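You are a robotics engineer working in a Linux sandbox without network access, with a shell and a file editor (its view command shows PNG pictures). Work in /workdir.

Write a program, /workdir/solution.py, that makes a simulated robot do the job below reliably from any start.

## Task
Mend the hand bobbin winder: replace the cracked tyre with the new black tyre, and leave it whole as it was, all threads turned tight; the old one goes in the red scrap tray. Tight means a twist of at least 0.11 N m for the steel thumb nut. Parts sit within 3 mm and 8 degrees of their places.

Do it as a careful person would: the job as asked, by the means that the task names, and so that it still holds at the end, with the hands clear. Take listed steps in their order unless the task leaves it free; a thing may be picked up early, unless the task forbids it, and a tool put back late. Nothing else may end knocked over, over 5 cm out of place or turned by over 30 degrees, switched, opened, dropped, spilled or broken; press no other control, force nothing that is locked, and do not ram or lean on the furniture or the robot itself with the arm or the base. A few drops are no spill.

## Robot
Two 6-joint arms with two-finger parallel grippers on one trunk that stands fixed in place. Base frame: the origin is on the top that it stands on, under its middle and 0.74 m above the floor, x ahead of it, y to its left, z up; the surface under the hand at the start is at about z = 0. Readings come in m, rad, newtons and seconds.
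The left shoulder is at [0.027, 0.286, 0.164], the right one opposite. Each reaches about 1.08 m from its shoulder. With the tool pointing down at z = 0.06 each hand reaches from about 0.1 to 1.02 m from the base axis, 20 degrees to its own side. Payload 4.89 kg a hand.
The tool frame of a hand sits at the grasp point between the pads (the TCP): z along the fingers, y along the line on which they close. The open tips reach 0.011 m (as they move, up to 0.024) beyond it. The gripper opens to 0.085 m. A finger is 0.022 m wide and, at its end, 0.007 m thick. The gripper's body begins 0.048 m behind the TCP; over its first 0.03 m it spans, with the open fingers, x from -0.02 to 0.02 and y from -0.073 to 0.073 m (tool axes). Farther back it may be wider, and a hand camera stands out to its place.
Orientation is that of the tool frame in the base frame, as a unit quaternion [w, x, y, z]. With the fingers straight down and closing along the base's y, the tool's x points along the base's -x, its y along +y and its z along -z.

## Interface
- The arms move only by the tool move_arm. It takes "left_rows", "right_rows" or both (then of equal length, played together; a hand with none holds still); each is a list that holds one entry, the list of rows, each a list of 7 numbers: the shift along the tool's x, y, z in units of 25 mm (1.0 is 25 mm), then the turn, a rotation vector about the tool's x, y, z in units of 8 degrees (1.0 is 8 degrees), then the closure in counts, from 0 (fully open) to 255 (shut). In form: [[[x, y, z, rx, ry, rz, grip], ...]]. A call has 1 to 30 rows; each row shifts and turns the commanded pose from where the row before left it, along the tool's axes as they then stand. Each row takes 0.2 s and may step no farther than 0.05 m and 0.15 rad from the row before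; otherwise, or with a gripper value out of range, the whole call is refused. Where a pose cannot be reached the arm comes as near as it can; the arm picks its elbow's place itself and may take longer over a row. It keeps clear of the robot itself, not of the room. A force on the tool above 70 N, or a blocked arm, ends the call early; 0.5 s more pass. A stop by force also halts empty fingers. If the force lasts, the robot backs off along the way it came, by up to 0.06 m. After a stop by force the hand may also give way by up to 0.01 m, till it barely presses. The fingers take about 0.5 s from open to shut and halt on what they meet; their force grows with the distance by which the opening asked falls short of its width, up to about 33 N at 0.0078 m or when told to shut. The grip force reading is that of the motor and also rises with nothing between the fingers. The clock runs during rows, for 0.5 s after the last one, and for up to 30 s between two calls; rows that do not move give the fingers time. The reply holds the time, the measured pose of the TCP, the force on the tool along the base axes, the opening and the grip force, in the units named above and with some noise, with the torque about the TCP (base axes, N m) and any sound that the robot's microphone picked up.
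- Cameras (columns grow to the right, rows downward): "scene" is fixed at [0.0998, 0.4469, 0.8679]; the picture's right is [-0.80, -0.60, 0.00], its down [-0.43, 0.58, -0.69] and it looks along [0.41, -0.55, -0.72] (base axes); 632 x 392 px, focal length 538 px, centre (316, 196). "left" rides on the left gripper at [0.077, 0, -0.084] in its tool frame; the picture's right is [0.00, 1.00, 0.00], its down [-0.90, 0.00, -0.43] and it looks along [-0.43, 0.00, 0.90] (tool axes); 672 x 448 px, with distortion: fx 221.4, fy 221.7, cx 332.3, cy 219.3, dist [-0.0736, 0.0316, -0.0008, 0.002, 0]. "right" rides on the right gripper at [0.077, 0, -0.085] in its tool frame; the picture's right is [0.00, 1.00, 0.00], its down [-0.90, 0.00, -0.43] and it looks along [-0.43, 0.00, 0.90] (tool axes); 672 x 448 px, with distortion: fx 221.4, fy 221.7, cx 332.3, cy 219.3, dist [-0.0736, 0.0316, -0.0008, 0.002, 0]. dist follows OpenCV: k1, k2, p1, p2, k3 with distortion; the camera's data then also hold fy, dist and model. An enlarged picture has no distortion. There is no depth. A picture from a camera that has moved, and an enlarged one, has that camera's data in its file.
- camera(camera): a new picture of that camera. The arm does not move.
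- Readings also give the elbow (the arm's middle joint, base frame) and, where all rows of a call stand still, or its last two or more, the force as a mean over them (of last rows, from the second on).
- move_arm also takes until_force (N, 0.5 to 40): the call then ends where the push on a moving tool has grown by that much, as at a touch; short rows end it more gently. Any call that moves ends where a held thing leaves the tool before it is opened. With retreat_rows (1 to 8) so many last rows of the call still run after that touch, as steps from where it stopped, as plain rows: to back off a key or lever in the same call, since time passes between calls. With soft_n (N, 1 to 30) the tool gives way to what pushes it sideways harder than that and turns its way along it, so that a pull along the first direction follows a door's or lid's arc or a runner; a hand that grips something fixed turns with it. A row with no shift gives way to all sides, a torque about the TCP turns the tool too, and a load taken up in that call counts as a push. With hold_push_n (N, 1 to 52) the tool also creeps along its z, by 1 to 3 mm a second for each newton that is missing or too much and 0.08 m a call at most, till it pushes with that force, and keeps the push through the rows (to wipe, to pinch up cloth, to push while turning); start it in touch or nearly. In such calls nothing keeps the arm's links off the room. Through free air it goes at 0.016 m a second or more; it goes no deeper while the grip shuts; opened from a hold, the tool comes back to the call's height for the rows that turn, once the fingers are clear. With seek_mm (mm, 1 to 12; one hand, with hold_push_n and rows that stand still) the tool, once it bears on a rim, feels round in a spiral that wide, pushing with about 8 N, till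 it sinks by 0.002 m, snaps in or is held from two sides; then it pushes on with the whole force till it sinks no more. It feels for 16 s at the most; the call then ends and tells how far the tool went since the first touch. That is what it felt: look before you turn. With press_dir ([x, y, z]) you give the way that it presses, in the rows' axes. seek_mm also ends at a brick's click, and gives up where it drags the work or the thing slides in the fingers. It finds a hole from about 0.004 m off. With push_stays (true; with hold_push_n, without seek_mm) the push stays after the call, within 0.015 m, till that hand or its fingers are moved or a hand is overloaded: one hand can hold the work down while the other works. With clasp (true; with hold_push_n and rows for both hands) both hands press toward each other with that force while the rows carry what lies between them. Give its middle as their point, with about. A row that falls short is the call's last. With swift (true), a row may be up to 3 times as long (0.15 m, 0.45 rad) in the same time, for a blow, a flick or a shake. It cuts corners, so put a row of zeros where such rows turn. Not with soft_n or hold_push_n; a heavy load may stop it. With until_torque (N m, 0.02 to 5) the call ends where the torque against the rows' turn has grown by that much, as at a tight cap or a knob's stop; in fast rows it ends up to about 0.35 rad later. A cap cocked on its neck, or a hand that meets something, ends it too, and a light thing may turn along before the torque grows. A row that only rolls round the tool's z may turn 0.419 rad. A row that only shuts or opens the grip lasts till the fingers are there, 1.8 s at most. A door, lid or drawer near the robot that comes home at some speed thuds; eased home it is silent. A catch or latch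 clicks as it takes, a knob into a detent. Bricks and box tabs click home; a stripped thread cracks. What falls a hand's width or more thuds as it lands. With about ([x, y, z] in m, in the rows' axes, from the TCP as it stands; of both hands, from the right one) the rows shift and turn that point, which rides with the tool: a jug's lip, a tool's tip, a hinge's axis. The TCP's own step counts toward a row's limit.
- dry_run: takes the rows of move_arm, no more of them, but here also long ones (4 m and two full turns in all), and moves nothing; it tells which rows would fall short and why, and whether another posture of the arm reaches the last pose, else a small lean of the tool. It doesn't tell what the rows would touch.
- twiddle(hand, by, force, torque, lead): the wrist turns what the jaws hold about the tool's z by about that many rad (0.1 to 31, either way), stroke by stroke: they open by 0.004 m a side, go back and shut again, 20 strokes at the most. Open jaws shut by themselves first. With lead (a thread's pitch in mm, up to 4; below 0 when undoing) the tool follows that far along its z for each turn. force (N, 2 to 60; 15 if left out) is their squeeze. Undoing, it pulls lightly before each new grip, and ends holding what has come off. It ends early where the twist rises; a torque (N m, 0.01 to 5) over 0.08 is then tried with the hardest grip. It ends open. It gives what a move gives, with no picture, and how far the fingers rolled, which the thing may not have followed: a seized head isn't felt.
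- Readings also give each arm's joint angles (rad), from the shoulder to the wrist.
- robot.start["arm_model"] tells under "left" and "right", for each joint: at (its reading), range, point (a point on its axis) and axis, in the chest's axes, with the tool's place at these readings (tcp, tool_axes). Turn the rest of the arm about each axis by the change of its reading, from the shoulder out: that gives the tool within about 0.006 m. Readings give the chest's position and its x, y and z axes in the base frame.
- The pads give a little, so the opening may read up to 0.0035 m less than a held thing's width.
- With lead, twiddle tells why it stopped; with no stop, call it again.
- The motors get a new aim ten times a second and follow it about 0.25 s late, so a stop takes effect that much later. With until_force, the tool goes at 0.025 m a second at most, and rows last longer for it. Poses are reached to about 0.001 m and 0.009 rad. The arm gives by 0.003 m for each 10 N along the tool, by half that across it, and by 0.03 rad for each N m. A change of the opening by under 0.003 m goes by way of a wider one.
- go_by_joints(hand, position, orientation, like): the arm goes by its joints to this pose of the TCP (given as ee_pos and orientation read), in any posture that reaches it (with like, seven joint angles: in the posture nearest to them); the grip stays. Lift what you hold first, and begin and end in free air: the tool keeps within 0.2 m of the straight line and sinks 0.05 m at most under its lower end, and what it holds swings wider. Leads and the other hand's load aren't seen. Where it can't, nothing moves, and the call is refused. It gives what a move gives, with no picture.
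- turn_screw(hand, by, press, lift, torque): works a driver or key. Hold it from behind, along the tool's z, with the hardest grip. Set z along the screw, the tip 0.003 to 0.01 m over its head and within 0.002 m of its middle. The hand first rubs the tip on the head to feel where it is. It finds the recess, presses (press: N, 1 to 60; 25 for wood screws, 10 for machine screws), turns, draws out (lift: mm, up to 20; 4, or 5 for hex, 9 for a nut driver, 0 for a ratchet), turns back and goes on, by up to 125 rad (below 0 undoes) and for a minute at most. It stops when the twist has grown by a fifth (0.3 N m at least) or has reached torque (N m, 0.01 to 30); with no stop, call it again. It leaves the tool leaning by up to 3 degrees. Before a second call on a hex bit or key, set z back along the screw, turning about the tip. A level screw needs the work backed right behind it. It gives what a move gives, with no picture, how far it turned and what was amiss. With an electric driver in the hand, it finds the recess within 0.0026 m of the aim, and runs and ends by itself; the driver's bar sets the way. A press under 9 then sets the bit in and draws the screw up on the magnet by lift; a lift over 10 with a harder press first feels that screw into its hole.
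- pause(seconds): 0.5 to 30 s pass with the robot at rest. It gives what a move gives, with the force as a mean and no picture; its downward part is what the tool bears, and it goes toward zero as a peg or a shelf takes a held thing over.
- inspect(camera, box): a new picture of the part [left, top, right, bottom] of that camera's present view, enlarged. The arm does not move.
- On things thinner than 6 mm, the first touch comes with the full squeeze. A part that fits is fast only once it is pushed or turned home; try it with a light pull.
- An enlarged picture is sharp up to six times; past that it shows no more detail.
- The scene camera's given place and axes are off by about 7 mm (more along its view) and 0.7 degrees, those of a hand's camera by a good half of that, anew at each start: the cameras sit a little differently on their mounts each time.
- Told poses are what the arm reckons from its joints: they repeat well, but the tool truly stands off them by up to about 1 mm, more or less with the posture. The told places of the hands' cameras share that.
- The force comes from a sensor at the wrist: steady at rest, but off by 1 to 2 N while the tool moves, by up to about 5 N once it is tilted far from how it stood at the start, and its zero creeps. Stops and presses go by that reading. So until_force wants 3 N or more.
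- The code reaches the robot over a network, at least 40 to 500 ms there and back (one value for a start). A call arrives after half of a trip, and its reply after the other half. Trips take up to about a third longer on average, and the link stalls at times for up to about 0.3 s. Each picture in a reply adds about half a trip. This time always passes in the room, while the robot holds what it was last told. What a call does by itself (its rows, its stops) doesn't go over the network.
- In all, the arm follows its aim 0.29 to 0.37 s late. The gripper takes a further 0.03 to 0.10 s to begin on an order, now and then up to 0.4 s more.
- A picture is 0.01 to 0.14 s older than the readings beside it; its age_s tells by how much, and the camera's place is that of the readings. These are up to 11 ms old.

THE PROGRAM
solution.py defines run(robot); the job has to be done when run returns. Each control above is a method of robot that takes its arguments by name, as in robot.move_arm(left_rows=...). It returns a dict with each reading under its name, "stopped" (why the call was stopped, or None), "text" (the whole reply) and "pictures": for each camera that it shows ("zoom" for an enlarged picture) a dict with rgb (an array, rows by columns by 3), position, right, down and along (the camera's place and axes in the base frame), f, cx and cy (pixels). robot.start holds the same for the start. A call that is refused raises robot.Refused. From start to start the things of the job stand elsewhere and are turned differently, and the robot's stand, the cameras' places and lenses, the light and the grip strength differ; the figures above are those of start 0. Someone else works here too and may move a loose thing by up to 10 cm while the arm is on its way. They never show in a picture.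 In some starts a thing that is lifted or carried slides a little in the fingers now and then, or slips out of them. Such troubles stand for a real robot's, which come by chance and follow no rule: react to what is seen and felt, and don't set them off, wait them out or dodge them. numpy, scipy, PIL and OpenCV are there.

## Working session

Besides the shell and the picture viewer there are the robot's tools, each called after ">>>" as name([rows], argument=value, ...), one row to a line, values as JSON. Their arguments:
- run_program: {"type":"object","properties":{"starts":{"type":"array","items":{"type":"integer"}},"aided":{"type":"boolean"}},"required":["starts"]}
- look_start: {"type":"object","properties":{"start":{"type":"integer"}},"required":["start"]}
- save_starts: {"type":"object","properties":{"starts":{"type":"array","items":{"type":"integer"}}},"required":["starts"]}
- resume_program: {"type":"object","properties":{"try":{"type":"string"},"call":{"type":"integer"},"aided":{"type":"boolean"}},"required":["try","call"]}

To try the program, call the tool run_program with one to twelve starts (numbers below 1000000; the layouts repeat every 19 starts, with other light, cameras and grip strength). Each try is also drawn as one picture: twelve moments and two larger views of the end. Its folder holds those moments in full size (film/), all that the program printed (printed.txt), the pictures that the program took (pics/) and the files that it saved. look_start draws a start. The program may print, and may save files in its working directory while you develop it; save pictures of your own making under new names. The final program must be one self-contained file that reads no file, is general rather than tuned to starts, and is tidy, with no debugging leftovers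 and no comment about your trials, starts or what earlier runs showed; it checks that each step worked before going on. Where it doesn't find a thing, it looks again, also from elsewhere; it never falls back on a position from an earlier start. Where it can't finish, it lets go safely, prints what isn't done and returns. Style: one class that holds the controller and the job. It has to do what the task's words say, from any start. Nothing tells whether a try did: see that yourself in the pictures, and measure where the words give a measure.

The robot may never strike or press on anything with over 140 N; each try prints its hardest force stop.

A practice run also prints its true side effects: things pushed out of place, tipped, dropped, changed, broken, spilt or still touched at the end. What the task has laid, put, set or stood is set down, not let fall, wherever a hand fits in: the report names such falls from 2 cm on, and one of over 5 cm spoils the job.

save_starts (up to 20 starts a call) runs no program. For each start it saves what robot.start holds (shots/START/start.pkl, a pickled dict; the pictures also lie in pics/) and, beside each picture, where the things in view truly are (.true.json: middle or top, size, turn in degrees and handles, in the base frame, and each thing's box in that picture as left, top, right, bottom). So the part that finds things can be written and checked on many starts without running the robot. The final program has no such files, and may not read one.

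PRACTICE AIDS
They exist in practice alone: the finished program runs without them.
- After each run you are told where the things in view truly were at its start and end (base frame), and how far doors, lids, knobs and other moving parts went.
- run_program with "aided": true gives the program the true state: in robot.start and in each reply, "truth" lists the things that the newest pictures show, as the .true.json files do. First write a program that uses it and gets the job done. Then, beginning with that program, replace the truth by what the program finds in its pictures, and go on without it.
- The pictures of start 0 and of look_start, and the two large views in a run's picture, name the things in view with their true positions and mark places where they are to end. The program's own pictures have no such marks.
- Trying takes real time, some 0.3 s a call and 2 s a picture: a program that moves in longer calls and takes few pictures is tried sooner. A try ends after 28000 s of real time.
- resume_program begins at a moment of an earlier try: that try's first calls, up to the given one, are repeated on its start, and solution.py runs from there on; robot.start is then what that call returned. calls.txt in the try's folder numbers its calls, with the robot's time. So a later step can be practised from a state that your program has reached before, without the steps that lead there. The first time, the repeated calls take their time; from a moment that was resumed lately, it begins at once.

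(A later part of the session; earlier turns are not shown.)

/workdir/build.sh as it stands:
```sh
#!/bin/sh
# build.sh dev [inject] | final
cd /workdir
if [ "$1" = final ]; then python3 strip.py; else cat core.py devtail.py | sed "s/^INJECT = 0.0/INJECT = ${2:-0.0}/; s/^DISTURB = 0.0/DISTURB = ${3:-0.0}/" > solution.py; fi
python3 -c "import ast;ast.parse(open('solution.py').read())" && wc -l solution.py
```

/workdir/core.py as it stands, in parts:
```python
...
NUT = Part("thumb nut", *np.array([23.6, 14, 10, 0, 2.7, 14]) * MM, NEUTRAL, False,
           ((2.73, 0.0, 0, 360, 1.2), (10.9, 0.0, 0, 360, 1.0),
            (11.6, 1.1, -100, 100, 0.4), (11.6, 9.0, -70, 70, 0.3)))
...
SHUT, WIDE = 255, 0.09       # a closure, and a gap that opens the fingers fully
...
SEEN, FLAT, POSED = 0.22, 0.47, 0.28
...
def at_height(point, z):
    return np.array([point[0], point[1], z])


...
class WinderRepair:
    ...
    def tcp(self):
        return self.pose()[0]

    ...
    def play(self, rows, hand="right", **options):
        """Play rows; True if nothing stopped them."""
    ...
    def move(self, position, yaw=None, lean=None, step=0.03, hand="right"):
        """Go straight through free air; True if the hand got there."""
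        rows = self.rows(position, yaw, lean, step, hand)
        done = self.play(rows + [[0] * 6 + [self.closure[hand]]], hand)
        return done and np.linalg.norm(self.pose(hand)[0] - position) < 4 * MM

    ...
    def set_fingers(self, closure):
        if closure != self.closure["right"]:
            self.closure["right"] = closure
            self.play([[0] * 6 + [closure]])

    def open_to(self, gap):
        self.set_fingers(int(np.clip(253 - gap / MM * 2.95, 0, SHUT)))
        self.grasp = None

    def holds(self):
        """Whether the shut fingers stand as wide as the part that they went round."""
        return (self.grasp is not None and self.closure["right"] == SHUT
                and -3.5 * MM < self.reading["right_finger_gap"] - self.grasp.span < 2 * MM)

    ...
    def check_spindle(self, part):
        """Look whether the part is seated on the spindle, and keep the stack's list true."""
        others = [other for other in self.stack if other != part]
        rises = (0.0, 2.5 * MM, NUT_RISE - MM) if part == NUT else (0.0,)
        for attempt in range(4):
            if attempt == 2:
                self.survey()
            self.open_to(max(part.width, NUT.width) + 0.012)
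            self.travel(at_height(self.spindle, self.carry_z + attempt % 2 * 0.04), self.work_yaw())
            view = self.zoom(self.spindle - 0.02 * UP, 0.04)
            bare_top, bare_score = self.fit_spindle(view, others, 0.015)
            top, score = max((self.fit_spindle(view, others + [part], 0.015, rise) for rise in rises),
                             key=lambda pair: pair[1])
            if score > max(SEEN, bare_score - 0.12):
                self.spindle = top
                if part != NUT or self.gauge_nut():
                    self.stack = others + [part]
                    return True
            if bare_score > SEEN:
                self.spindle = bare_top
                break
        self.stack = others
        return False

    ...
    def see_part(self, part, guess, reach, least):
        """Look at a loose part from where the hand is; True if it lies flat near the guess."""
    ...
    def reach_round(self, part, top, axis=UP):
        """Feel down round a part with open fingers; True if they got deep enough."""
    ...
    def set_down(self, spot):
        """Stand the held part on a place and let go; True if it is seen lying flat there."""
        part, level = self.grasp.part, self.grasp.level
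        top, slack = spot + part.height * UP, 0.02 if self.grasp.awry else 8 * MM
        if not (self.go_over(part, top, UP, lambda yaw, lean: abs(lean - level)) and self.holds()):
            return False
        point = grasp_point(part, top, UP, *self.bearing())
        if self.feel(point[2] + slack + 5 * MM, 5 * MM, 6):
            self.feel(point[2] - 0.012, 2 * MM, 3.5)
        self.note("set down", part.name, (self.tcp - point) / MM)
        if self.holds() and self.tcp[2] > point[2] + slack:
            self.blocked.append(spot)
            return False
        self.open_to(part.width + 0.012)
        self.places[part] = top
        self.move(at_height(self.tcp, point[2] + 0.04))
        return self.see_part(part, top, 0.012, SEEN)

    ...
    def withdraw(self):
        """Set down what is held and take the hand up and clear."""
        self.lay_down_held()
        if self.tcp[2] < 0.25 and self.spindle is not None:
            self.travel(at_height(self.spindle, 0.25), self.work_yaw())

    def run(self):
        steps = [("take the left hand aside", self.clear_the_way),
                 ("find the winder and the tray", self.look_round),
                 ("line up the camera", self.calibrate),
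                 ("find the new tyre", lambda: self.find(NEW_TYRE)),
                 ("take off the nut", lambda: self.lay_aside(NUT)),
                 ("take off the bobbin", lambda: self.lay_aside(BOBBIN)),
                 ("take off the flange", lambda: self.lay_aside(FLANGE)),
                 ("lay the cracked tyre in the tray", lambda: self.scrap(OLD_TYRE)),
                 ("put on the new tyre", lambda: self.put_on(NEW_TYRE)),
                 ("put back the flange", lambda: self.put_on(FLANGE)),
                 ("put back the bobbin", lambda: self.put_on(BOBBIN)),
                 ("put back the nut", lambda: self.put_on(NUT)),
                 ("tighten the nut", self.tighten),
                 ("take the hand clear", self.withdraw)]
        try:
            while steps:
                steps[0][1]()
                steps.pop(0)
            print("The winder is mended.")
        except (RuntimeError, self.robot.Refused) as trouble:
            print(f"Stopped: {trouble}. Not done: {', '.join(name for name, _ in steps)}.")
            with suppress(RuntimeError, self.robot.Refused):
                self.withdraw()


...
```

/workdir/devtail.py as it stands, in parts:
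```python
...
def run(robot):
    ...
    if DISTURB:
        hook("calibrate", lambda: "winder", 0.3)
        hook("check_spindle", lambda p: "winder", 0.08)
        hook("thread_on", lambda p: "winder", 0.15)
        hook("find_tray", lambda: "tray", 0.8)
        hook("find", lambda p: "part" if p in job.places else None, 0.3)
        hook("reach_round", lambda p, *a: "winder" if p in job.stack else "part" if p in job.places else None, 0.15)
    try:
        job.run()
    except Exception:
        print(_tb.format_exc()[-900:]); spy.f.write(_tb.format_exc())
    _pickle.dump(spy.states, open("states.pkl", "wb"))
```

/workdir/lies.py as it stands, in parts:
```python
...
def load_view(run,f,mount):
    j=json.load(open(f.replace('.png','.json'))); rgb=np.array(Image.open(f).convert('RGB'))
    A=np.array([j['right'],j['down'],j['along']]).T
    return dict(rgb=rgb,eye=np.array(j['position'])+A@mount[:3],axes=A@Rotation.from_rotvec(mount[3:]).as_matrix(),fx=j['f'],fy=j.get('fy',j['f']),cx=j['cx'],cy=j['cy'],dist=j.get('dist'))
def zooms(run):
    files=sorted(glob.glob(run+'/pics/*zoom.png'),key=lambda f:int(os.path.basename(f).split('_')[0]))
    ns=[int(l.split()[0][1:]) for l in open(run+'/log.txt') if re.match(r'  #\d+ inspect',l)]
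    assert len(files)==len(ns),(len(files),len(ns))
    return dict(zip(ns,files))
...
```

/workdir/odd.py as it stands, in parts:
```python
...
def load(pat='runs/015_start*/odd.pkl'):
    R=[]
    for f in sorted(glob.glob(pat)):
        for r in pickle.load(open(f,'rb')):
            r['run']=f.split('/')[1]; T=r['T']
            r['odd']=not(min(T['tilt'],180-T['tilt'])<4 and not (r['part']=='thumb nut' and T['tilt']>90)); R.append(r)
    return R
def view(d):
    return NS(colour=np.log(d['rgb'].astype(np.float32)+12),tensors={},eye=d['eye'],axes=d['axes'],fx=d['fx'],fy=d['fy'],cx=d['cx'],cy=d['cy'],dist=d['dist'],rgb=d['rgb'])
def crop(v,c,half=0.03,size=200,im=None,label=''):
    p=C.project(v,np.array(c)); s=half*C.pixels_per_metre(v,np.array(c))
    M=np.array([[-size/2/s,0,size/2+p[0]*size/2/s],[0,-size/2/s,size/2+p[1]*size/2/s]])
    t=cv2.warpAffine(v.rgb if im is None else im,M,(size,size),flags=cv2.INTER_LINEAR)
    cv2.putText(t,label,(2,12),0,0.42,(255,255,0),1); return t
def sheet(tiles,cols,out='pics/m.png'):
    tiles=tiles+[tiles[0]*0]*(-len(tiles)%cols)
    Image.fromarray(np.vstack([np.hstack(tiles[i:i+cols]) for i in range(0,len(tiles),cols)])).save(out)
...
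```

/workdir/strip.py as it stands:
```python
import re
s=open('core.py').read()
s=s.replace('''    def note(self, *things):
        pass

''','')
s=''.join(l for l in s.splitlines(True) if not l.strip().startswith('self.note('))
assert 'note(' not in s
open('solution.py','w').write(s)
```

```bash
cd /workdir && cat > t37.py <<'E'
from lies import *
from odd import view,crop,sheet
tiles={}
for run in sorted(glob.glob('runs/01[678]_start*'))[::-1]:
    try: Z=zooms(run); S=pickle.load(open(run+'/states.pkl','rb'))
    except Exception: continue
    L=open(run+'/log.txt').read().splitlines()
    for i,l in enumerate(L[:-1]):
        k=re.match(r'\d+s part (flange|bobbin|new tyre) (\[.*?\]) (\S+)',L[i+1])
        if k and 'inspect' in l and float(k.group(3))>0.5:
            m=re.search(re.escape(TN[k.group(1)])+r'(\[[^\]]*\])/(\d+)',l); n=int(l.split()[0][1:])
            if m and ast.literal_eval(m.group(1))[2]<0.017:
                key=(k.group(1),int(m.group(2))>90); tiles.setdefault(key,{})
                if run not in tiles[key] and len(tiles[key])<3:
                    tiles[key][run]=crop(view(load_view(run,Z[n],S[n]['mount'])),ast.literal_eval(m.group(1)),0.02,230,label=f"{run[5:]} {m.group(2)}")
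T=[]
for p in ('flange','bobbin','new tyre'):
    for f in (False,True):
        t=list(tiles.get((p,f),{}).values()); T+=t+[np.zeros((230,230,3),np.uint8)]*(3-len(t))
sheet(T,6)
E
python3 t37.py; cat > t38.py <<'E'
import re,glob,ast,sys,collections,numpy as np
from lies import TN
TN=dict(TN,pulley='pulley')
R=collections.defaultdict(list)
Z={'thumb nut':(0.07,0.082),'bobbin':(0.058,0.061),'flange':(0.049,0.051),'cracked tyre':(0.039,0.041),'new tyre':(0.039,0.041)}
for run in sorted(g for p in sys.argv[1:] for g in glob.glob(p)):
    L=open(run+'/log.txt').read().splitlines()
    for i,l in enumerate(L[:-2]):
        a=re.match(r'\d+s spindle \[(.*?)\] (\[.*?\]) (\S+)',L[i+1]); b=re.match(r'\d+s spindle \[(.*?)\] (\[.*?\]) (\S+)',L[i+2])
        if 'inspect' in l and a and b:
            part=b.group(1)[len(a.group(1)):].strip()
            if part=='pulley': R[(part,'?')].append((float(b.group(3)),float(a.group(3)))); continue
            m=re.search(re.escape(TN[part])+r'(\[[^\]]*\])/(\d+)',l); base=re.search(r'base(\[[^\]]*\])',l)
            if not base: continue
            sp=np.array(ast.literal_eval(base.group(1)))[:2]+(0,-0.0363)
            here=np.linalg.norm(np.array(ast.literal_eval(a.group(2)))[:2]-sp)<0.004
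            c=ast.literal_eval(m.group(1)) if m else None
            on=c is None or (np.linalg.norm(c[:2]-sp)<0.004 and Z[part][0]<=c[2]<=Z[part][1])
            sc=max(float(re.match(r'\d+s spindle \[(.*?)\] (\[.*?\]) (\S+)',x).group(3)) for x in L[i+2:i+5] if re.match(r'\d+s spindle',x) and part in x)
            R[(part,'on' if on else 'off') if here else ('any','elsewhere')].append((sc,float(a.group(3))))
for k in sorted(R):
    v=np.array(R[k]); print(k,len(v),'with %.2f-%.2f bare %.2f-%.2f diff %.2f..%.2f'%(v[:,0].min(),v[:,0].max(),v[:,1].min(),v[:,1].max(),(v[:,0]-v[:,1]).min(),(v[:,0]-v[:,1]).max()))
E
python3 t38.py 'runs/022_start*'; echo; python3 t38.py 'runs/018_start*'
```

```text
('any', 'elsewhere') 13 with 0.05-0.50 bare 0.03-0.21 diff -0.06..0.28
('bobbin', 'off') 1 with 0.06-0.06 bare 0.47-0.47 diff -0.42..-0.42
('bobbin', 'on') 10 with 0.40-0.50 bare 0.33-0.37 diff 0.07..0.16
('cracked tyre', 'on') 5 with 0.40-0.47 bare 0.34-0.39 diff 0.02..0.11
('flange', 'on') 11 with 0.43-0.49 bare 0.12-0.25 diff 0.23..0.35
('new tyre', 'off') 4 with 0.06-0.12 bare 0.49-0.56 diff -0.44..-0.41
('new tyre', 'on') 5 with 0.35-0.45 bare 0.32-0.39 diff 0.01..0.10
('pulley', '?') 4 with 0.49-0.50 bare 0.25-0.30 diff 0.20..0.24
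('thumb nut', 'on') 14 with 0.37-0.49 bare 0.16-0.26 diff 0.14..0.33

('any', 'elsewhere') 3 with 0.47-0.51 bare 0.15-0.22 diff 0.27..0.32
('bobbin', 'off') 7 with 0.03-0.18 bare 0.38-0.51 diff -0.47..-0.21
('bobbin', 'on') 10 with 0.32-0.51 bare 0.27-0.38 diff 0.05..0.16
('cracked tyre', 'off') 7 with 0.05-0.12 bare 0.36-0.59 diff -0.51..-0.28
('cracked tyre', 'on') 7 with 0.25-0.49 bare 0.32-0.40 diff -0.07..0.13
('flange', 'off') 6 with 0.06-0.17 bare 0.37-0.49 diff -0.40..-0.26
('flange', 'on') 11 with 0.37-0.52 bare 0.14-0.27 diff 0.23..0.35
('new tyre', 'off') 10 with 0.06-0.14 bare 0.44-0.59 diff -0.51..-0.34
('new tyre', 'on') 6 with 0.18-0.46 bare 0.32-0.45 diff -0.14..0.09
('thumb nut', 'off') 9 with 0.19-0.22 bare 0.36-0.47 diff -0.27..-0.14
('thumb nut', 'on') 10 with 0.36-0.46 bare 0.17-0.25 diff 0.14..0.25
```

View /workdir/pics/m.png

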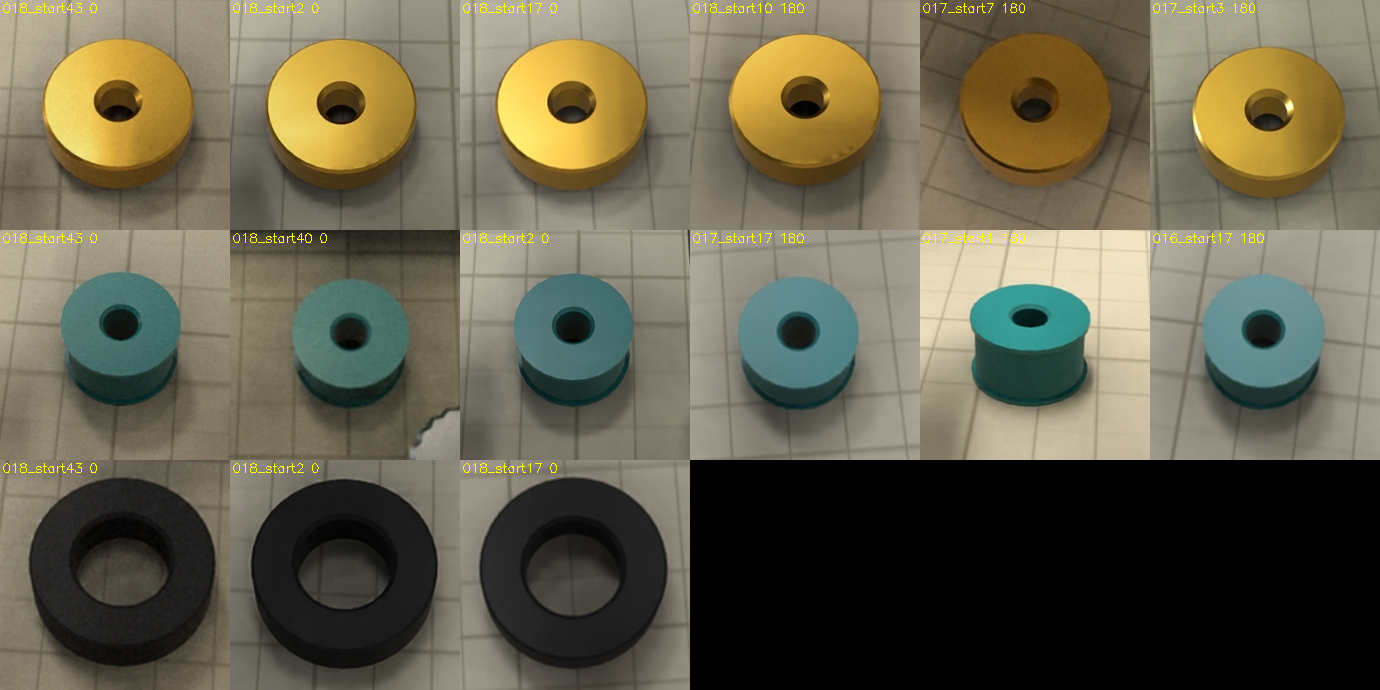

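```bash
cd /workdir && python3 - <<'E'
s=open('core.py').read()
assert s.count("            if bare_score > SEEN:")==1
s=s.replace("            if bare_score > SEEN:","            if bare_score > POSED:")
open('core.py','w').write(s)
s=open('devtail.py').read()
s=s.replace('''        job.run()
''','''        job.run()
        if NUT in job.stack and job.check_spindle(NUT) and job.reach_round(NUT, job.spindle):
            job.set_fingers(SHUT); job.reading = spy.pause(seconds=1); zero = job.reading["right_ft_torque"][2]; out = []
            for _ in range(9):
                job.play([[0, 0, 0, 0, 0, -0.1, SHUT]] + [[0] * 6 + [SHUT]] * 2); out.append(round(abs(job.reading["right_ft_torque"][2] - zero), 2))
            print("undoing twist", out); job.open_to(0.04); job.withdraw()
''')
open('devtail.py','w').write(s)
E
./build.sh dev 0.4 0.0
```

```text
1284 solution.py
```

>>> run_program(starts=[44,46,48,49,50,52], aided=true)

```text
start 44: the program ran to its end; ended at 810 s after 315 calls; force stops 0; side effects: none; picture: runs/023_start44/film.png
truly, at the start (base frame, m): drive wheel middle [0.273, 0.03, 0.054], turned -90.0 degrees; black tyre middle [0.221, -0.2, 0.014], turned -56.0 degrees; brass flange middle [0.273, -0.036, 0.05], turned -90.0 degrees; teal bobbin middle [0.273, -0.036, 0.059], turned -90.0 degrees; axle cap middle [0.273, 0.03, 0.058], turned -90.0 degrees; steel thumb nut middle [0.273, -0.036, 0.073], turned -90.0 degrees; cracked tyre middle [0.273, -0.037, 0.04], turned -90.0 degrees; scrap top [0.293, 0.24, 0.013], turned -90.0 degrees; hand winder leaflet middle [0.541, 0.0, 0.133], turned -90.0 degrees; red scrap tray middle [0.293, 0.24, 0.02], turned -90.0 degrees; pink baby t-shirt middle [0.327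, -0.497, 0.033], its own corners (two of the hem, then the upper outer ends) [[0.361, -0.473, 0.007], [0.377, -0.539, 0.002], [0.363, -0.559, 0.001], [0.259, -0.442, 0.001]], the middle of its top edge [0.347, -0.535, 0.041], 21% lying open; hand winder base middle [0.273, 0.0, 0.043], turned -90.0 degrees; yellow baby t-shirt middle [0.326, 0.504, 0.032], its own corners (two of the hem, then the upper outer ends) [[0.379, 0.538, 0.002], [0.343, 0.513, 0.002], [0.251, 0.553, 0.006], [0.372, 0.414, 0.001]], the middle of its top edge [0.25, 0.456, 0.008], 24% lying open; cream project board middle [0.273, 0.0, 0.005], turned -90.0 degrees
truly, at the end (base frame, m): drive wheel middle [0.273, 0.029, 0.054], turned -91.0 degrees; black tyre middle [0.271, -0.038, 0.04], turned -13.0 degrees; brass flange middle [0.272, -0.037, 0.05], turned -97.0 degrees; teal bobbin middle [0.272, -0.038, 0.059], turned -86.0 degrees; axle cap middle [0.273, 0.029, 0.058], turned -91.0 degrees; steel thumb nut middle [0.272, -0.037, 0.073], turned -82.0 degrees; cracked tyre middle [0.294, 0.24, 0.018], turned -91.0 degrees; scrap top [0.293, 0.24, 0.013], turned -90.0 degrees; hand winder base middle [0.272, -0.001, 0.043], turned -91.0 degrees; cream project board middle [0.273, 0.0, 0.005], turned -90.0 degrees; hand winder leaflet middle [0.541, 0.0, 0.133], turned -90.0 degrees; red scrap tray middle [0.293, 0.24, 0.02], turned -90.0 degrees
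The winder is mended.
undoing twist [0.2, 0.18, 0.19, 0.19, 0.17, 0.18, 0.2, 0.19, 0.2]

start 46: the program ran to its end; ended at 971 s after 383 calls; force stops 0; side effects: none; picture: runs/023_start46/film.png
truly, at the start (base frame, m): drive wheel middle [0.323, 0.03, 0.054], turned -90.0 degrees; black tyre middle [0.22, -0.129, 0.014], turned -164.0 degrees; brass flange middle [0.323, -0.036, 0.05], turned -90.0 degrees; teal bobbin middle [0.323, -0.036, 0.059], turned -90.0 degrees; axle cap middle [0.323, 0.03, 0.058], turned -90.0 degrees; steel thumb nut middle [0.323, -0.036, 0.073], turned -90.0 degrees; cracked tyre middle [0.323, -0.037, 0.04], turned -90.0 degrees; scrap top [0.343, 0.24, 0.013], turned -90.0 degrees; hand winder leaflet middle [0.599, -0.036, 0.133], turned -89.0 degrees; hand winder base middle [0.323, 0.0, 0.043], turned -90.0 degrees; pink baby t-shirt middle [0.377, -0.497, 0.033], its own corners (two of the hem, then the upper outer ends) [[0.411, -0.473, 0.007], [0.427, -0.539, 0.002], [0.413, -0.559, 0.001], [0.309, -0.442, 0.001]], the middle of its top edge [0.397, -0.535, 0.041], 21% lying open; cream project board middle [0.323, 0.0, 0.005], turned -90.0 degrees; red scrap tray middle [0.343, 0.24, 0.02], turned -90.0 degrees; yellow baby t-shirt middle [0.376, 0.504, 0.032], its own corners (two of the hem, then the upper outer ends) [[0.429, 0.538, 0.002], [0.393, 0.513, 0.002], [0.301, 0.553, 0.006], [0.422, 0.414, 0.001]], the middle of its top edge [0.3, 0.456, 0.008], 24% lying open
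truly, at the end (base frame, m): drive wheel middle [0.322, 0.029, 0.054], turned -91.0 degrees; black tyre middle [0.322, -0.037, 0.04], turned -129.0 degrees; brass flange middle [0.322, -0.038, 0.05], turned -90.0 degrees; teal bobbin middle [0.322, -0.037, 0.059], turned -92.0 degrees; axle cap middle [0.322, 0.029, 0.058], turned -91.0 degrees; steel thumb nut middle [0.322, -0.037, 0.073], turned 83.0 degrees; cracked tyre middle [0.342, 0.241, 0.018], turned -94.0 degrees; scrap top [0.343, 0.24, 0.013], turned -90.0 degrees; hand winder base middle [0.322, -0.001, 0.043], turned -91.0 degrees; cream project board middle [0.323, 0.0, 0.005], turned -90.0 degrees; hand winder leaflet middle [0.599, -0.036, 0.133], turned -89.0 degrees; red scrap tray middle [0.343, 0.24, 0.02], turned -90.0 degrees
The winder is mended.
undoing twist [0.06, 0.06, 0.03, 0.06, 0.1, 0.1, 0.12, 0.16, 0.17]

start 48: the program ran to its end; ended at 798 s after 287 calls; force stops 0; side effects: none; picture: runs/023_start48/film.png
truly, at the start (base frame, m): drive wheel middle [0.273, 0.03, 0.054], turned -90.0 degrees; black tyre middle [0.362, -0.041, 0.014], turned 101.0 degrees; brass flange middle [0.273, -0.036, 0.05], turned -90.0 degrees; teal bobbin middle [0.273, -0.036, 0.059], turned -90.0 degrees; axle cap middle [0.273, 0.03, 0.058], turned -90.0 degrees; steel thumb nut middle [0.273, -0.036, 0.073], turned -90.0 degrees; cracked tyre middle [0.273, -0.037, 0.04], turned -90.0 degrees; scrap top [0.293, 0.24, 0.013], turned -90.0 degrees; hand winder leaflet middle [0.541, 0.0, 0.133], turned -90.0 degrees; red scrap tray middle [0.293, 0.24, 0.02], turned -90.0 degrees; yellow baby t-shirt middle [0.326, 0.504, 0.032], its own corners (two of the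 hem, then the upper outer ends) [[0.379, 0.538, 0.002], [0.343, 0.513, 0.002], [0.251, 0.553, 0.006], [0.372, 0.414, 0.001]], the middle of its top edge [0.25, 0.456, 0.008], 24% lying open; hand winder base middle [0.273, 0.0, 0.043], turned -90.0 degrees; cream project board middle [0.273, 0.0, 0.005], turned -90.0 degrees
truly, at the end (base frame, m): drive wheel middle [0.272, 0.029, 0.054], turned -91.0 degrees; black tyre middle [0.271, -0.037, 0.04], turned 175.0 degrees; brass flange middle [0.271, -0.038, 0.05], turned -90.0 degrees; teal bobbin middle [0.271, -0.037, 0.059], turned -115.0 degrees; axle cap middle [0.272, 0.029, 0.058], turned -91.0 degrees; steel thumb nut middle [0.271, -0.038, 0.073], turned -101.0 degrees; cracked tyre middle [0.294, 0.24, 0.018], turned -73.0 degrees; scrap top [0.293, 0.24, 0.013], turned -90.0 degrees; hand winder base middle [0.272, -0.001, 0.043], turned -91.0 degrees; cream project board middle [0.273, 0.0, 0.005], turned -90.0 degrees; hand winder leaflet middle [0.541, 0.0, 0.133], turned -90.0 degrees; red scrap tray middle [0.293, 0.24, 0.02], turned -90.0 degrees
The winder is mended.
undoing twist [0.16, 0.15, 0.14, 0.14, 0.16, 0.14, 0.15, 0.15, 0.17]

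start 49: the program ran to its end; ended at 809 s after 284 calls; force stops 0; side effects: none; picture: runs/023_start49/film.png
truly, at the start (base frame, m): drive wheel middle [0.373, -0.07, 0.054], turned -90.0 degrees; black tyre middle [0.47, -0.047, 0.014], turned 136.0 degrees; brass flange middle [0.373, -0.136, 0.05], turned -90.0 degrees; teal bobbin middle [0.373, -0.136, 0.059], turned -90.0 degrees; axle cap middle [0.373, -0.07, 0.058], turned -90.0 degrees; steel thumb nut middle [0.373, -0.136, 0.073], turned -90.0 degrees; cracked tyre middle [0.373, -0.136, 0.04], turned -90.0 degrees; scrap top [0.393, 0.14, 0.013], turned -90.0 degrees; hand winder leaflet middle [0.646, -0.037, 0.133], turned -89.0 degrees; red scrap tray middle [0.393, 0.14, 0.02], turned -90.0 degrees; pink baby t-shirt middle [0.427, -0.596, 0.033], its own corners (two of the hem, then the upper outer ends) [[0.462, -0.573, 0.007], [0.478, -0.638, 0.002], [0.463, -0.659, 0.001], [0.359, -0.542, 0.001]], the middle of its top edge [0.447, -0.634, 0.041], 21% lying open; hand winder base middle [0.373, -0.1, 0.043], turned -90.0 degrees; cream project board middle [0.373, -0.1, 0.005], turned -90.0 degrees
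truly, at the end (base frame, m): drive wheel middle [0.373, -0.071, 0.054], turned -90.0 degrees; black tyre middle [0.372, -0.138, 0.04], turned 75.0 degrees; brass flange middle [0.372, -0.137, 0.05], turned -21.0 degrees; teal bobbin middle [0.372, -0.137, 0.059], turned -90.0 degrees; axle cap middle [0.373, -0.071, 0.058], turned -91.0 degrees; steel thumb nut middle [0.372, -0.137, 0.073], turned -83.0 degrees; cracked tyre middle [0.394, 0.14, 0.018], turned -93.0 degrees; scrap top [0.393, 0.14, 0.013], turned -90.0 degrees; hand winder base middle [0.372, -0.101, 0.043], turned -91.0 degrees; cream project board middle [0.373, -0.1, 0.005], turned -90.0 degrees; hand winder leaflet middle [0.646, -0.037, 0.133], turned -89.0 degrees; red scrap tray middle [0.393, 0.14, 0.02], turned -90.0 degrees
The winder is mended.
undoing twist [0.18, 0.18, 0.17, 0.18, 0.19, 0.18, 0.17, 0.19, 0.16]

start 50: the program ran to its end; ended at 1102 s after 406 calls; force stops 0; side effects: none; picture: runs/023_start50/film.png
truly, at the start (base frame, m): drive wheel middle [0.323, 0.03, 0.054], turned -90.0 degrees; black tyre middle [0.204, -0.187, 0.014], turned 160.0 degrees; brass flange middle [0.323, -0.036, 0.05], turned -90.0 degrees; teal bobbin middle [0.323, -0.036, 0.059], turned -90.0 degrees; axle cap middle [0.323, 0.03, 0.058], turned -90.0 degrees; steel thumb nut middle [0.323, -0.036, 0.073], turned -90.0 degrees; cracked tyre middle [0.323, -0.036, 0.04], turned -90.0 degrees; scrap top [0.343, 0.24, 0.013], turned -90.0 degrees; hand winder leaflet middle [0.591, 0.0, 0.133], turned -90.0 degrees; red scrap tray middle [0.343, 0.24, 0.02], turned -90.0 degrees; hand winder base middle [0.323, 0.0, 0.043], turned -90.0 degrees; cream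 project board middle [0.323, 0.0, 0.005], turned -90.0 degrees; pink baby t-shirt middle [0.377, -0.496, 0.033], its own corners (two of the hem, then the upper outer ends) [[0.412, -0.473, 0.007], [0.427, -0.538, 0.002], [0.413, -0.559, 0.001], [0.309, -0.442, 0.001]], the middle of its top edge [0.397, -0.534, 0.041], 21% lying open
truly, at the end (base frame, m): drive wheel middle [0.322, 0.029, 0.054], turned -91.0 degrees; black tyre middle [0.322, -0.037, 0.04], turned 70.0 degrees; brass flange middle [0.322, -0.038, 0.05], turned -107.0 degrees; teal bobbin middle [0.322, -0.037, 0.059], turned -67.0 degrees; axle cap middle [0.322, 0.029, 0.058], turned -91.0 degrees; steel thumb nut middle [0.322, -0.037, 0.073], turned 22.0 degrees; cracked tyre middle [0.342, 0.239, 0.018], turned -88.0 degrees; scrap top [0.343, 0.24, 0.013], turned -90.0 degrees; hand winder base middle [0.322, -0.001, 0.043], turned -91.0 degrees; cream project board middle [0.323, 0.0, 0.005], turned -90.0 degrees; hand winder leaflet middle [0.591, 0.0, 0.133], turned -90.0 degrees; red scrap tray middle [0.343, 0.24, 0.02], turned -90.0 degrees
The winder is mended.
undoing twist [0.15, 0.2, 0.22, 0.22, 0.26, 0.2, 0.22, 0.19, 0.17]

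start 52: the program ran to its end; ended at 1012 s after 363 calls; force stops 0; side effects: none; picture: runs/023_start52/film.png
truly, at the start (base frame, m): drive wheel middle [0.323, -0.02, 0.054], turned -90.0 degrees; black tyre middle [0.272, -0.221, 0.014], turned 50.0 degrees; brass flange middle [0.323, -0.086, 0.05], turned -90.0 degrees; teal bobbin middle [0.323, -0.086, 0.059], turned -90.0 degrees; axle cap middle [0.323, -0.02, 0.058], turned -90.0 degrees; steel thumb nut middle [0.323, -0.086, 0.073], turned -90.0 degrees; cracked tyre middle [0.323, -0.087, 0.04], turned -90.0 degrees; scrap top [0.343, 0.19, 0.013], turned -90.0 degrees; hand winder leaflet middle [0.596, -0.047, 0.133], turned -91.0 degrees; red scrap tray middle [0.343, 0.19, 0.02], turned -90.0 degrees; hand winder base middle [0.323, -0.05, 0.043], turned -90.0 degrees; pink baby t-shirt middle [0.377, -0.547, 0.033], its own corners (two of the hem, then the upper outer ends) [[0.411, -0.523, 0.007], [0.427, -0.589, 0.002], [0.413, -0.609, 0.001], [0.309, -0.492, 0.001]], the middle of its top edge [0.397, -0.585, 0.041], 21% lying open; cream project board middle [0.323, -0.05, 0.005], turned -90.0 degrees; yellow baby t-shirt middle [0.376, 0.454, 0.032], its own corners (two of the hem, then the upper outer ends) [[0.429, 0.488, 0.002], [0.393, 0.463, 0.002], [0.301, 0.503, 0.006], [0.422, 0.364, 0.001]], the middle of its top edge [0.3, 0.406, 0.008], 24% lying open
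truly, at the end (base frame, m): drive wheel middle [0.322, -0.021, 0.054], turned -91.0 degrees; black tyre middle [0.322, -0.087, 0.04], turned 54.0 degrees; brass flange middle [0.322, -0.087, 0.05], turned -90.0 degrees; teal bobbin middle [0.321, -0.088, 0.059], turned -100.0 degrees; axle cap middle [0.322, -0.021, 0.058], turned -91.0 degrees; steel thumb nut middle [0.322, -0.087, 0.073], turned 81.0 degrees; cracked tyre middle [0.342, 0.188, 0.018], turned -86.0 degrees; scrap top [0.343, 0.19, 0.013], turned -90.0 degrees; hand winder base middle [0.322, -0.051, 0.043], turned -91.0 degrees; cream project board middle [0.323, -0.05, 0.005], turned -90.0 degrees; hand winder leaflet middle [0.596, -0.047, 0.133], turned -91.0 degrees; red scrap tray middle [0.343, 0.19, 0.02], turned -90.0 degrees
The winder is mended.
undoing twist [0.16, 0.2, 0.14, 0.19, 0.11, 0.16, 0.18, 0.16, 0.15]
```

```bash
cd /workdir && grep -c INJECT runs/023_start*/log.txt | tr '\n' ' '; for s in 46 52 48; do echo == $s; grep "^  #" runs/023_start$s/log.txt | grep twiddle | tail -1 | cut -c1-330; grep "^  #" runs/023_start$s/log.txt | tail -16 | head -14 | awk '{print $1,$2,$8,$9,$10,$11,$12,$13}'; done
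```

```text
runs/023_start44/log.txt:4 runs/023_start46/log.txt:5 runs/023_start48/log.txt:1 runs/023_start49/log.txt:1 runs/023_start50/log.txt:5 runs/023_start52/log.txt:3 == 46
  #347 twiddle t=920.5 n= p=[0.3224, -0.0376, 0.0928] j7=1.581 F=[-0.1, 1.5, -0.2] Tz=0.02 gap=0.0352 STOP the twist at the wrist rose to the torque asked for rolled 2.583
#368 move_arm j7=-0.901 F=[0.1, 0.8, 0.8] Tz=0.01 gap=0.0361
#369 move_arm j7=-0.895 F=[0.1, 1.0, -0.7] Tz=0.03 gap=0.0361
#370 move_arm j7=-0.895 F=[2.2, 0.7, 0.5] Tz=0.06 gap=0.0237
#371 pause j7=-0.895 F=[2.5, 0.7, 1.1] Tz=0.05 gap=0.0237
#372 move_arm j7=-0.909 F=[2.6, -1.9, 0.5] Tz=-0.01 gap=0.0237
#373 move_arm j7=-0.925 F=[2.4, -1.2, 0.7] Tz=-0.01 gap=0.0237
#374 move_arm j7=-0.941 F=[2.8, -1.8, 0.7] Tz=0.02 gap=0.0237
#375 move_arm j7=-0.949 F=[0.3, 1.2, 0.6] Tz=-0.01 gap=0.0237
#376 move_arm j7=-0.969 F=[0.5, 1.0, 0.5] Tz=-0.05 gap=0.0237
#377 move_arm j7=-0.981 F=[1.0, 1.7, 0.4] Tz=-0.05 gap=0.0232
#378 move_arm j7=-0.991 F=[2.6, -1.5, 0.0] Tz=-0.07 gap=0.0232
#379 move_arm j7=-1.005 F=[3.2, 3.0, -0.3] Tz=-0.11 gap=0.0232
#380 move_arm j7=-1.018 F=[1.8, -0.6, -0.8] Tz=-0.12 gap=0.0232
#381 move_arm j7=-1.026 F=[0.3, 1.6, -0.1] Tz=0.03 gap=0.0405
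== 52
  #327 twiddle t=953.8 n= p=[0.3216, -0.0876, 0.0919] j7=1.58 F=[-0.6, 0.3, 0.7] Tz=-0.02 gap=0.0354 STOP the twist at the wrist rose to the torque asked for rolled 2.513
#348 move_arm j7=-0.984 F=[-0.4, 0.9, 0.5] Tz=-0.01 gap=0.036
#349 move_arm j7=-0.984 F=[-0.1, 0.0, 0.3] Tz=0.0 gap=0.036
#350 move_arm j7=-0.984 F=[0.3, -0.4, 1.1] Tz=-0.02 gap=0.0231
#351 pause j7=-0.984 F=[0.4, -0.7, 0.8] Tz=-0.01 gap=0.0231
#352 move_arm j7=-0.99 F=[0.0, 0.3, 0.2] Tz=-0.17 gap=0.0231
#353 move_arm j7=-1.002 F=[-0.5, 0.3, 0.4] Tz=-0.21 gap=0.0231
#354 move_arm j7=-1.014 F=[-0.3, 0.2, 0.5] Tz=-0.15 gap=0.0231
#355 move_arm j7=-1.028 F=[0.0, 0.4, 0.2] Tz=-0.2 gap=0.0231
#356 move_arm j7=-1.042 F=[-0.3, 0.0, 0.3] Tz=-0.12 gap=0.0231
#357 move_arm j7=-1.059 F=[-0.3, 0.1, 0.3] Tz=-0.17 gap=0.0231
#358 move_arm j7=-1.072 F=[-0.4, 0.1, 0.2] Tz=-0.19 gap=0.0231
#359 move_arm j7=-1.084 F=[-0.8, 0.5, 0.2] Tz=-0.17 gap=0.0231
#360 move_arm j7=-1.101 F=[-0.3, 0.0, 0.0] Tz=-0.16 gap=0.0231
#361 move_arm j7=-1.11 F=[-0.4, 0.4, 0.5] Tz=-0.01 gap=0.0405
== 48
  #251 twiddle t=746.9 n= p=[0.2711, -0.0375, 0.0925] j7=1.415 F=[0.1, -0.1, 0.0] Tz=-0.01 gap=0.0356 STOP the twist at the wrist rose to the torque asked for rolled 2.217
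#272 move_arm j7=-0.834 F=[0.3, 0.2, -0.1] Tz=0.0 gap=0.0359
#273 move_arm j7=-0.834 F=[0.2, -0.1, -0.2] Tz=0.01 gap=0.0359
#274 move_arm j7=-0.833 F=[-2.7, -1.7, 1.1] Tz=-0.03 gap=0.0232
#275 pause j7=-0.833 F=[-2.6, -1.8, 1.0] Tz=-0.03 gap=0.0232
#276 move_arm j7=-0.836 F=[-3.3, -1.6, 0.6] Tz=-0.19 gap=0.0232
#277 move_arm j7=-0.852 F=[-3.1, -1.7, 0.6] Tz=-0.18 gap=0.0232
#278 move_arm j7=-0.864 F=[-3.3, -1.6, 0.9] Tz=-0.17 gap=0.0232
#279 move_arm j7=-0.874 F=[-3.1, -1.9, 1.4] Tz=-0.17 gap=0.0232
#280 move_arm j7=-0.897 F=[-3.1, -1.6, 0.7] Tz=-0.19 gap=0.0232
#281 move_arm j7=-0.913 F=[-3.0, -2.0, 1.5] Tz=-0.17 gap=0.0235
#282 move_arm j7=-0.925 F=[-3.1, -1.9, 1.2] Tz=-0.18 gap=0.0235
#283 move_arm j7=-0.937 F=[-3.3, -2.0, 1.0] Tz=-0.18 gap=0.0235
#284 move_arm j7=-0.949 F=[-3.0, -1.8, 0.8] Tz=-0.2 gap=0.0235
#285 move_arm j7=-0.951 F=[0.1, 0.4, 0.0] Tz=-0.01 gap=0.0405
```

```bash
cd /workdir && python3 - <<'E'
s=open('core.py').read()
def rep(a,b,n=1):
    global s
    assert s.count(a)==n,(a,s.count(a))
    s=s.replace(a,b)
rep('''        """Stand the held part on a place and let go; True if it is seen lying flat there."""''',
    '''        """Stand the held part on a place; True if it was held all the way and is seen flat there."""''')
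rep('''        if self.holds() and self.tcp[2] > point[2] + slack:
            self.blocked.append(spot)''','''        held = self.holds()
        if held and self.tcp[2] > point[2] + slack:
            self.blocked.append(spot)''')
rep('''        self.move(at_height(self.tcp, point[2] + 0.04))
        return self.see_part(part, top, 0.012, SEEN)''','''        self.move(at_height(self.tcp, point[2] + 0.04))
        return held and self.see_part(part, top, 0.012, SEEN)''')
rep('''        except (RuntimeError, self.robot.Refused) as trouble:''','''        except Exception as trouble:  # whatever it is, nothing may stay in the fingers''')
open('core.py','w').write(s)
E
./build.sh final && python3 - <<'E'
import ast,re
src=open('/workdir/solution.py').read(); t=ast.parse(src)
names=[n.id for n in ast.walk(t) if isinstance(n,ast.Name) and isinstance(n.ctx,ast.Load)]+[n.attr for n in ast.walk(t) if isinstance(n,ast.Attribute) and isinstance(n.ctx,ast.Load)]
for n in ast.walk(t):
    if isinstance(n,ast.FunctionDef):
        if n.name not in names and n.name not in('run','__init__'): print('unused def',n.name)
        loads={x.id for x in ast.walk(n) if isinstance(x,ast.Name) and isinstance(x.ctx,ast.Load)}
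        for x in ast.walk(n):
            if isinstance(x,ast.Name) and isinstance(x.ctx,ast.Store) and x.id not in loads and x.id!='_': print('unused local',n.name,x.id)
        for a in n.args.args:
            if a.arg not in loads: print('unused arg',n.name,a.arg)
    if isinstance(n,ast.Attribute) and isinstance(n.ctx,ast.Store) and n.attr not in names: print('unused attr',n.attr)
for n in t.body:
    if isinstance(n,ast.Assign):
        for x in ast.walk(n):
            if isinstance(x,ast.Name) and isinstance(x.ctx,ast.Store) and x.id not in names: print('unused const',x.id)
print('longest',max(map(len,src.splitlines())),sum(len(l)>100 for l in src.splitlines()))
print([l.strip() for l in src.splitlines() if re.search(r'truth|dbg|note|open\(|trial|debug',l)])
E
```

```text
1186 solution.py
unused arg stack_edges self
longest 107 18
[]
```

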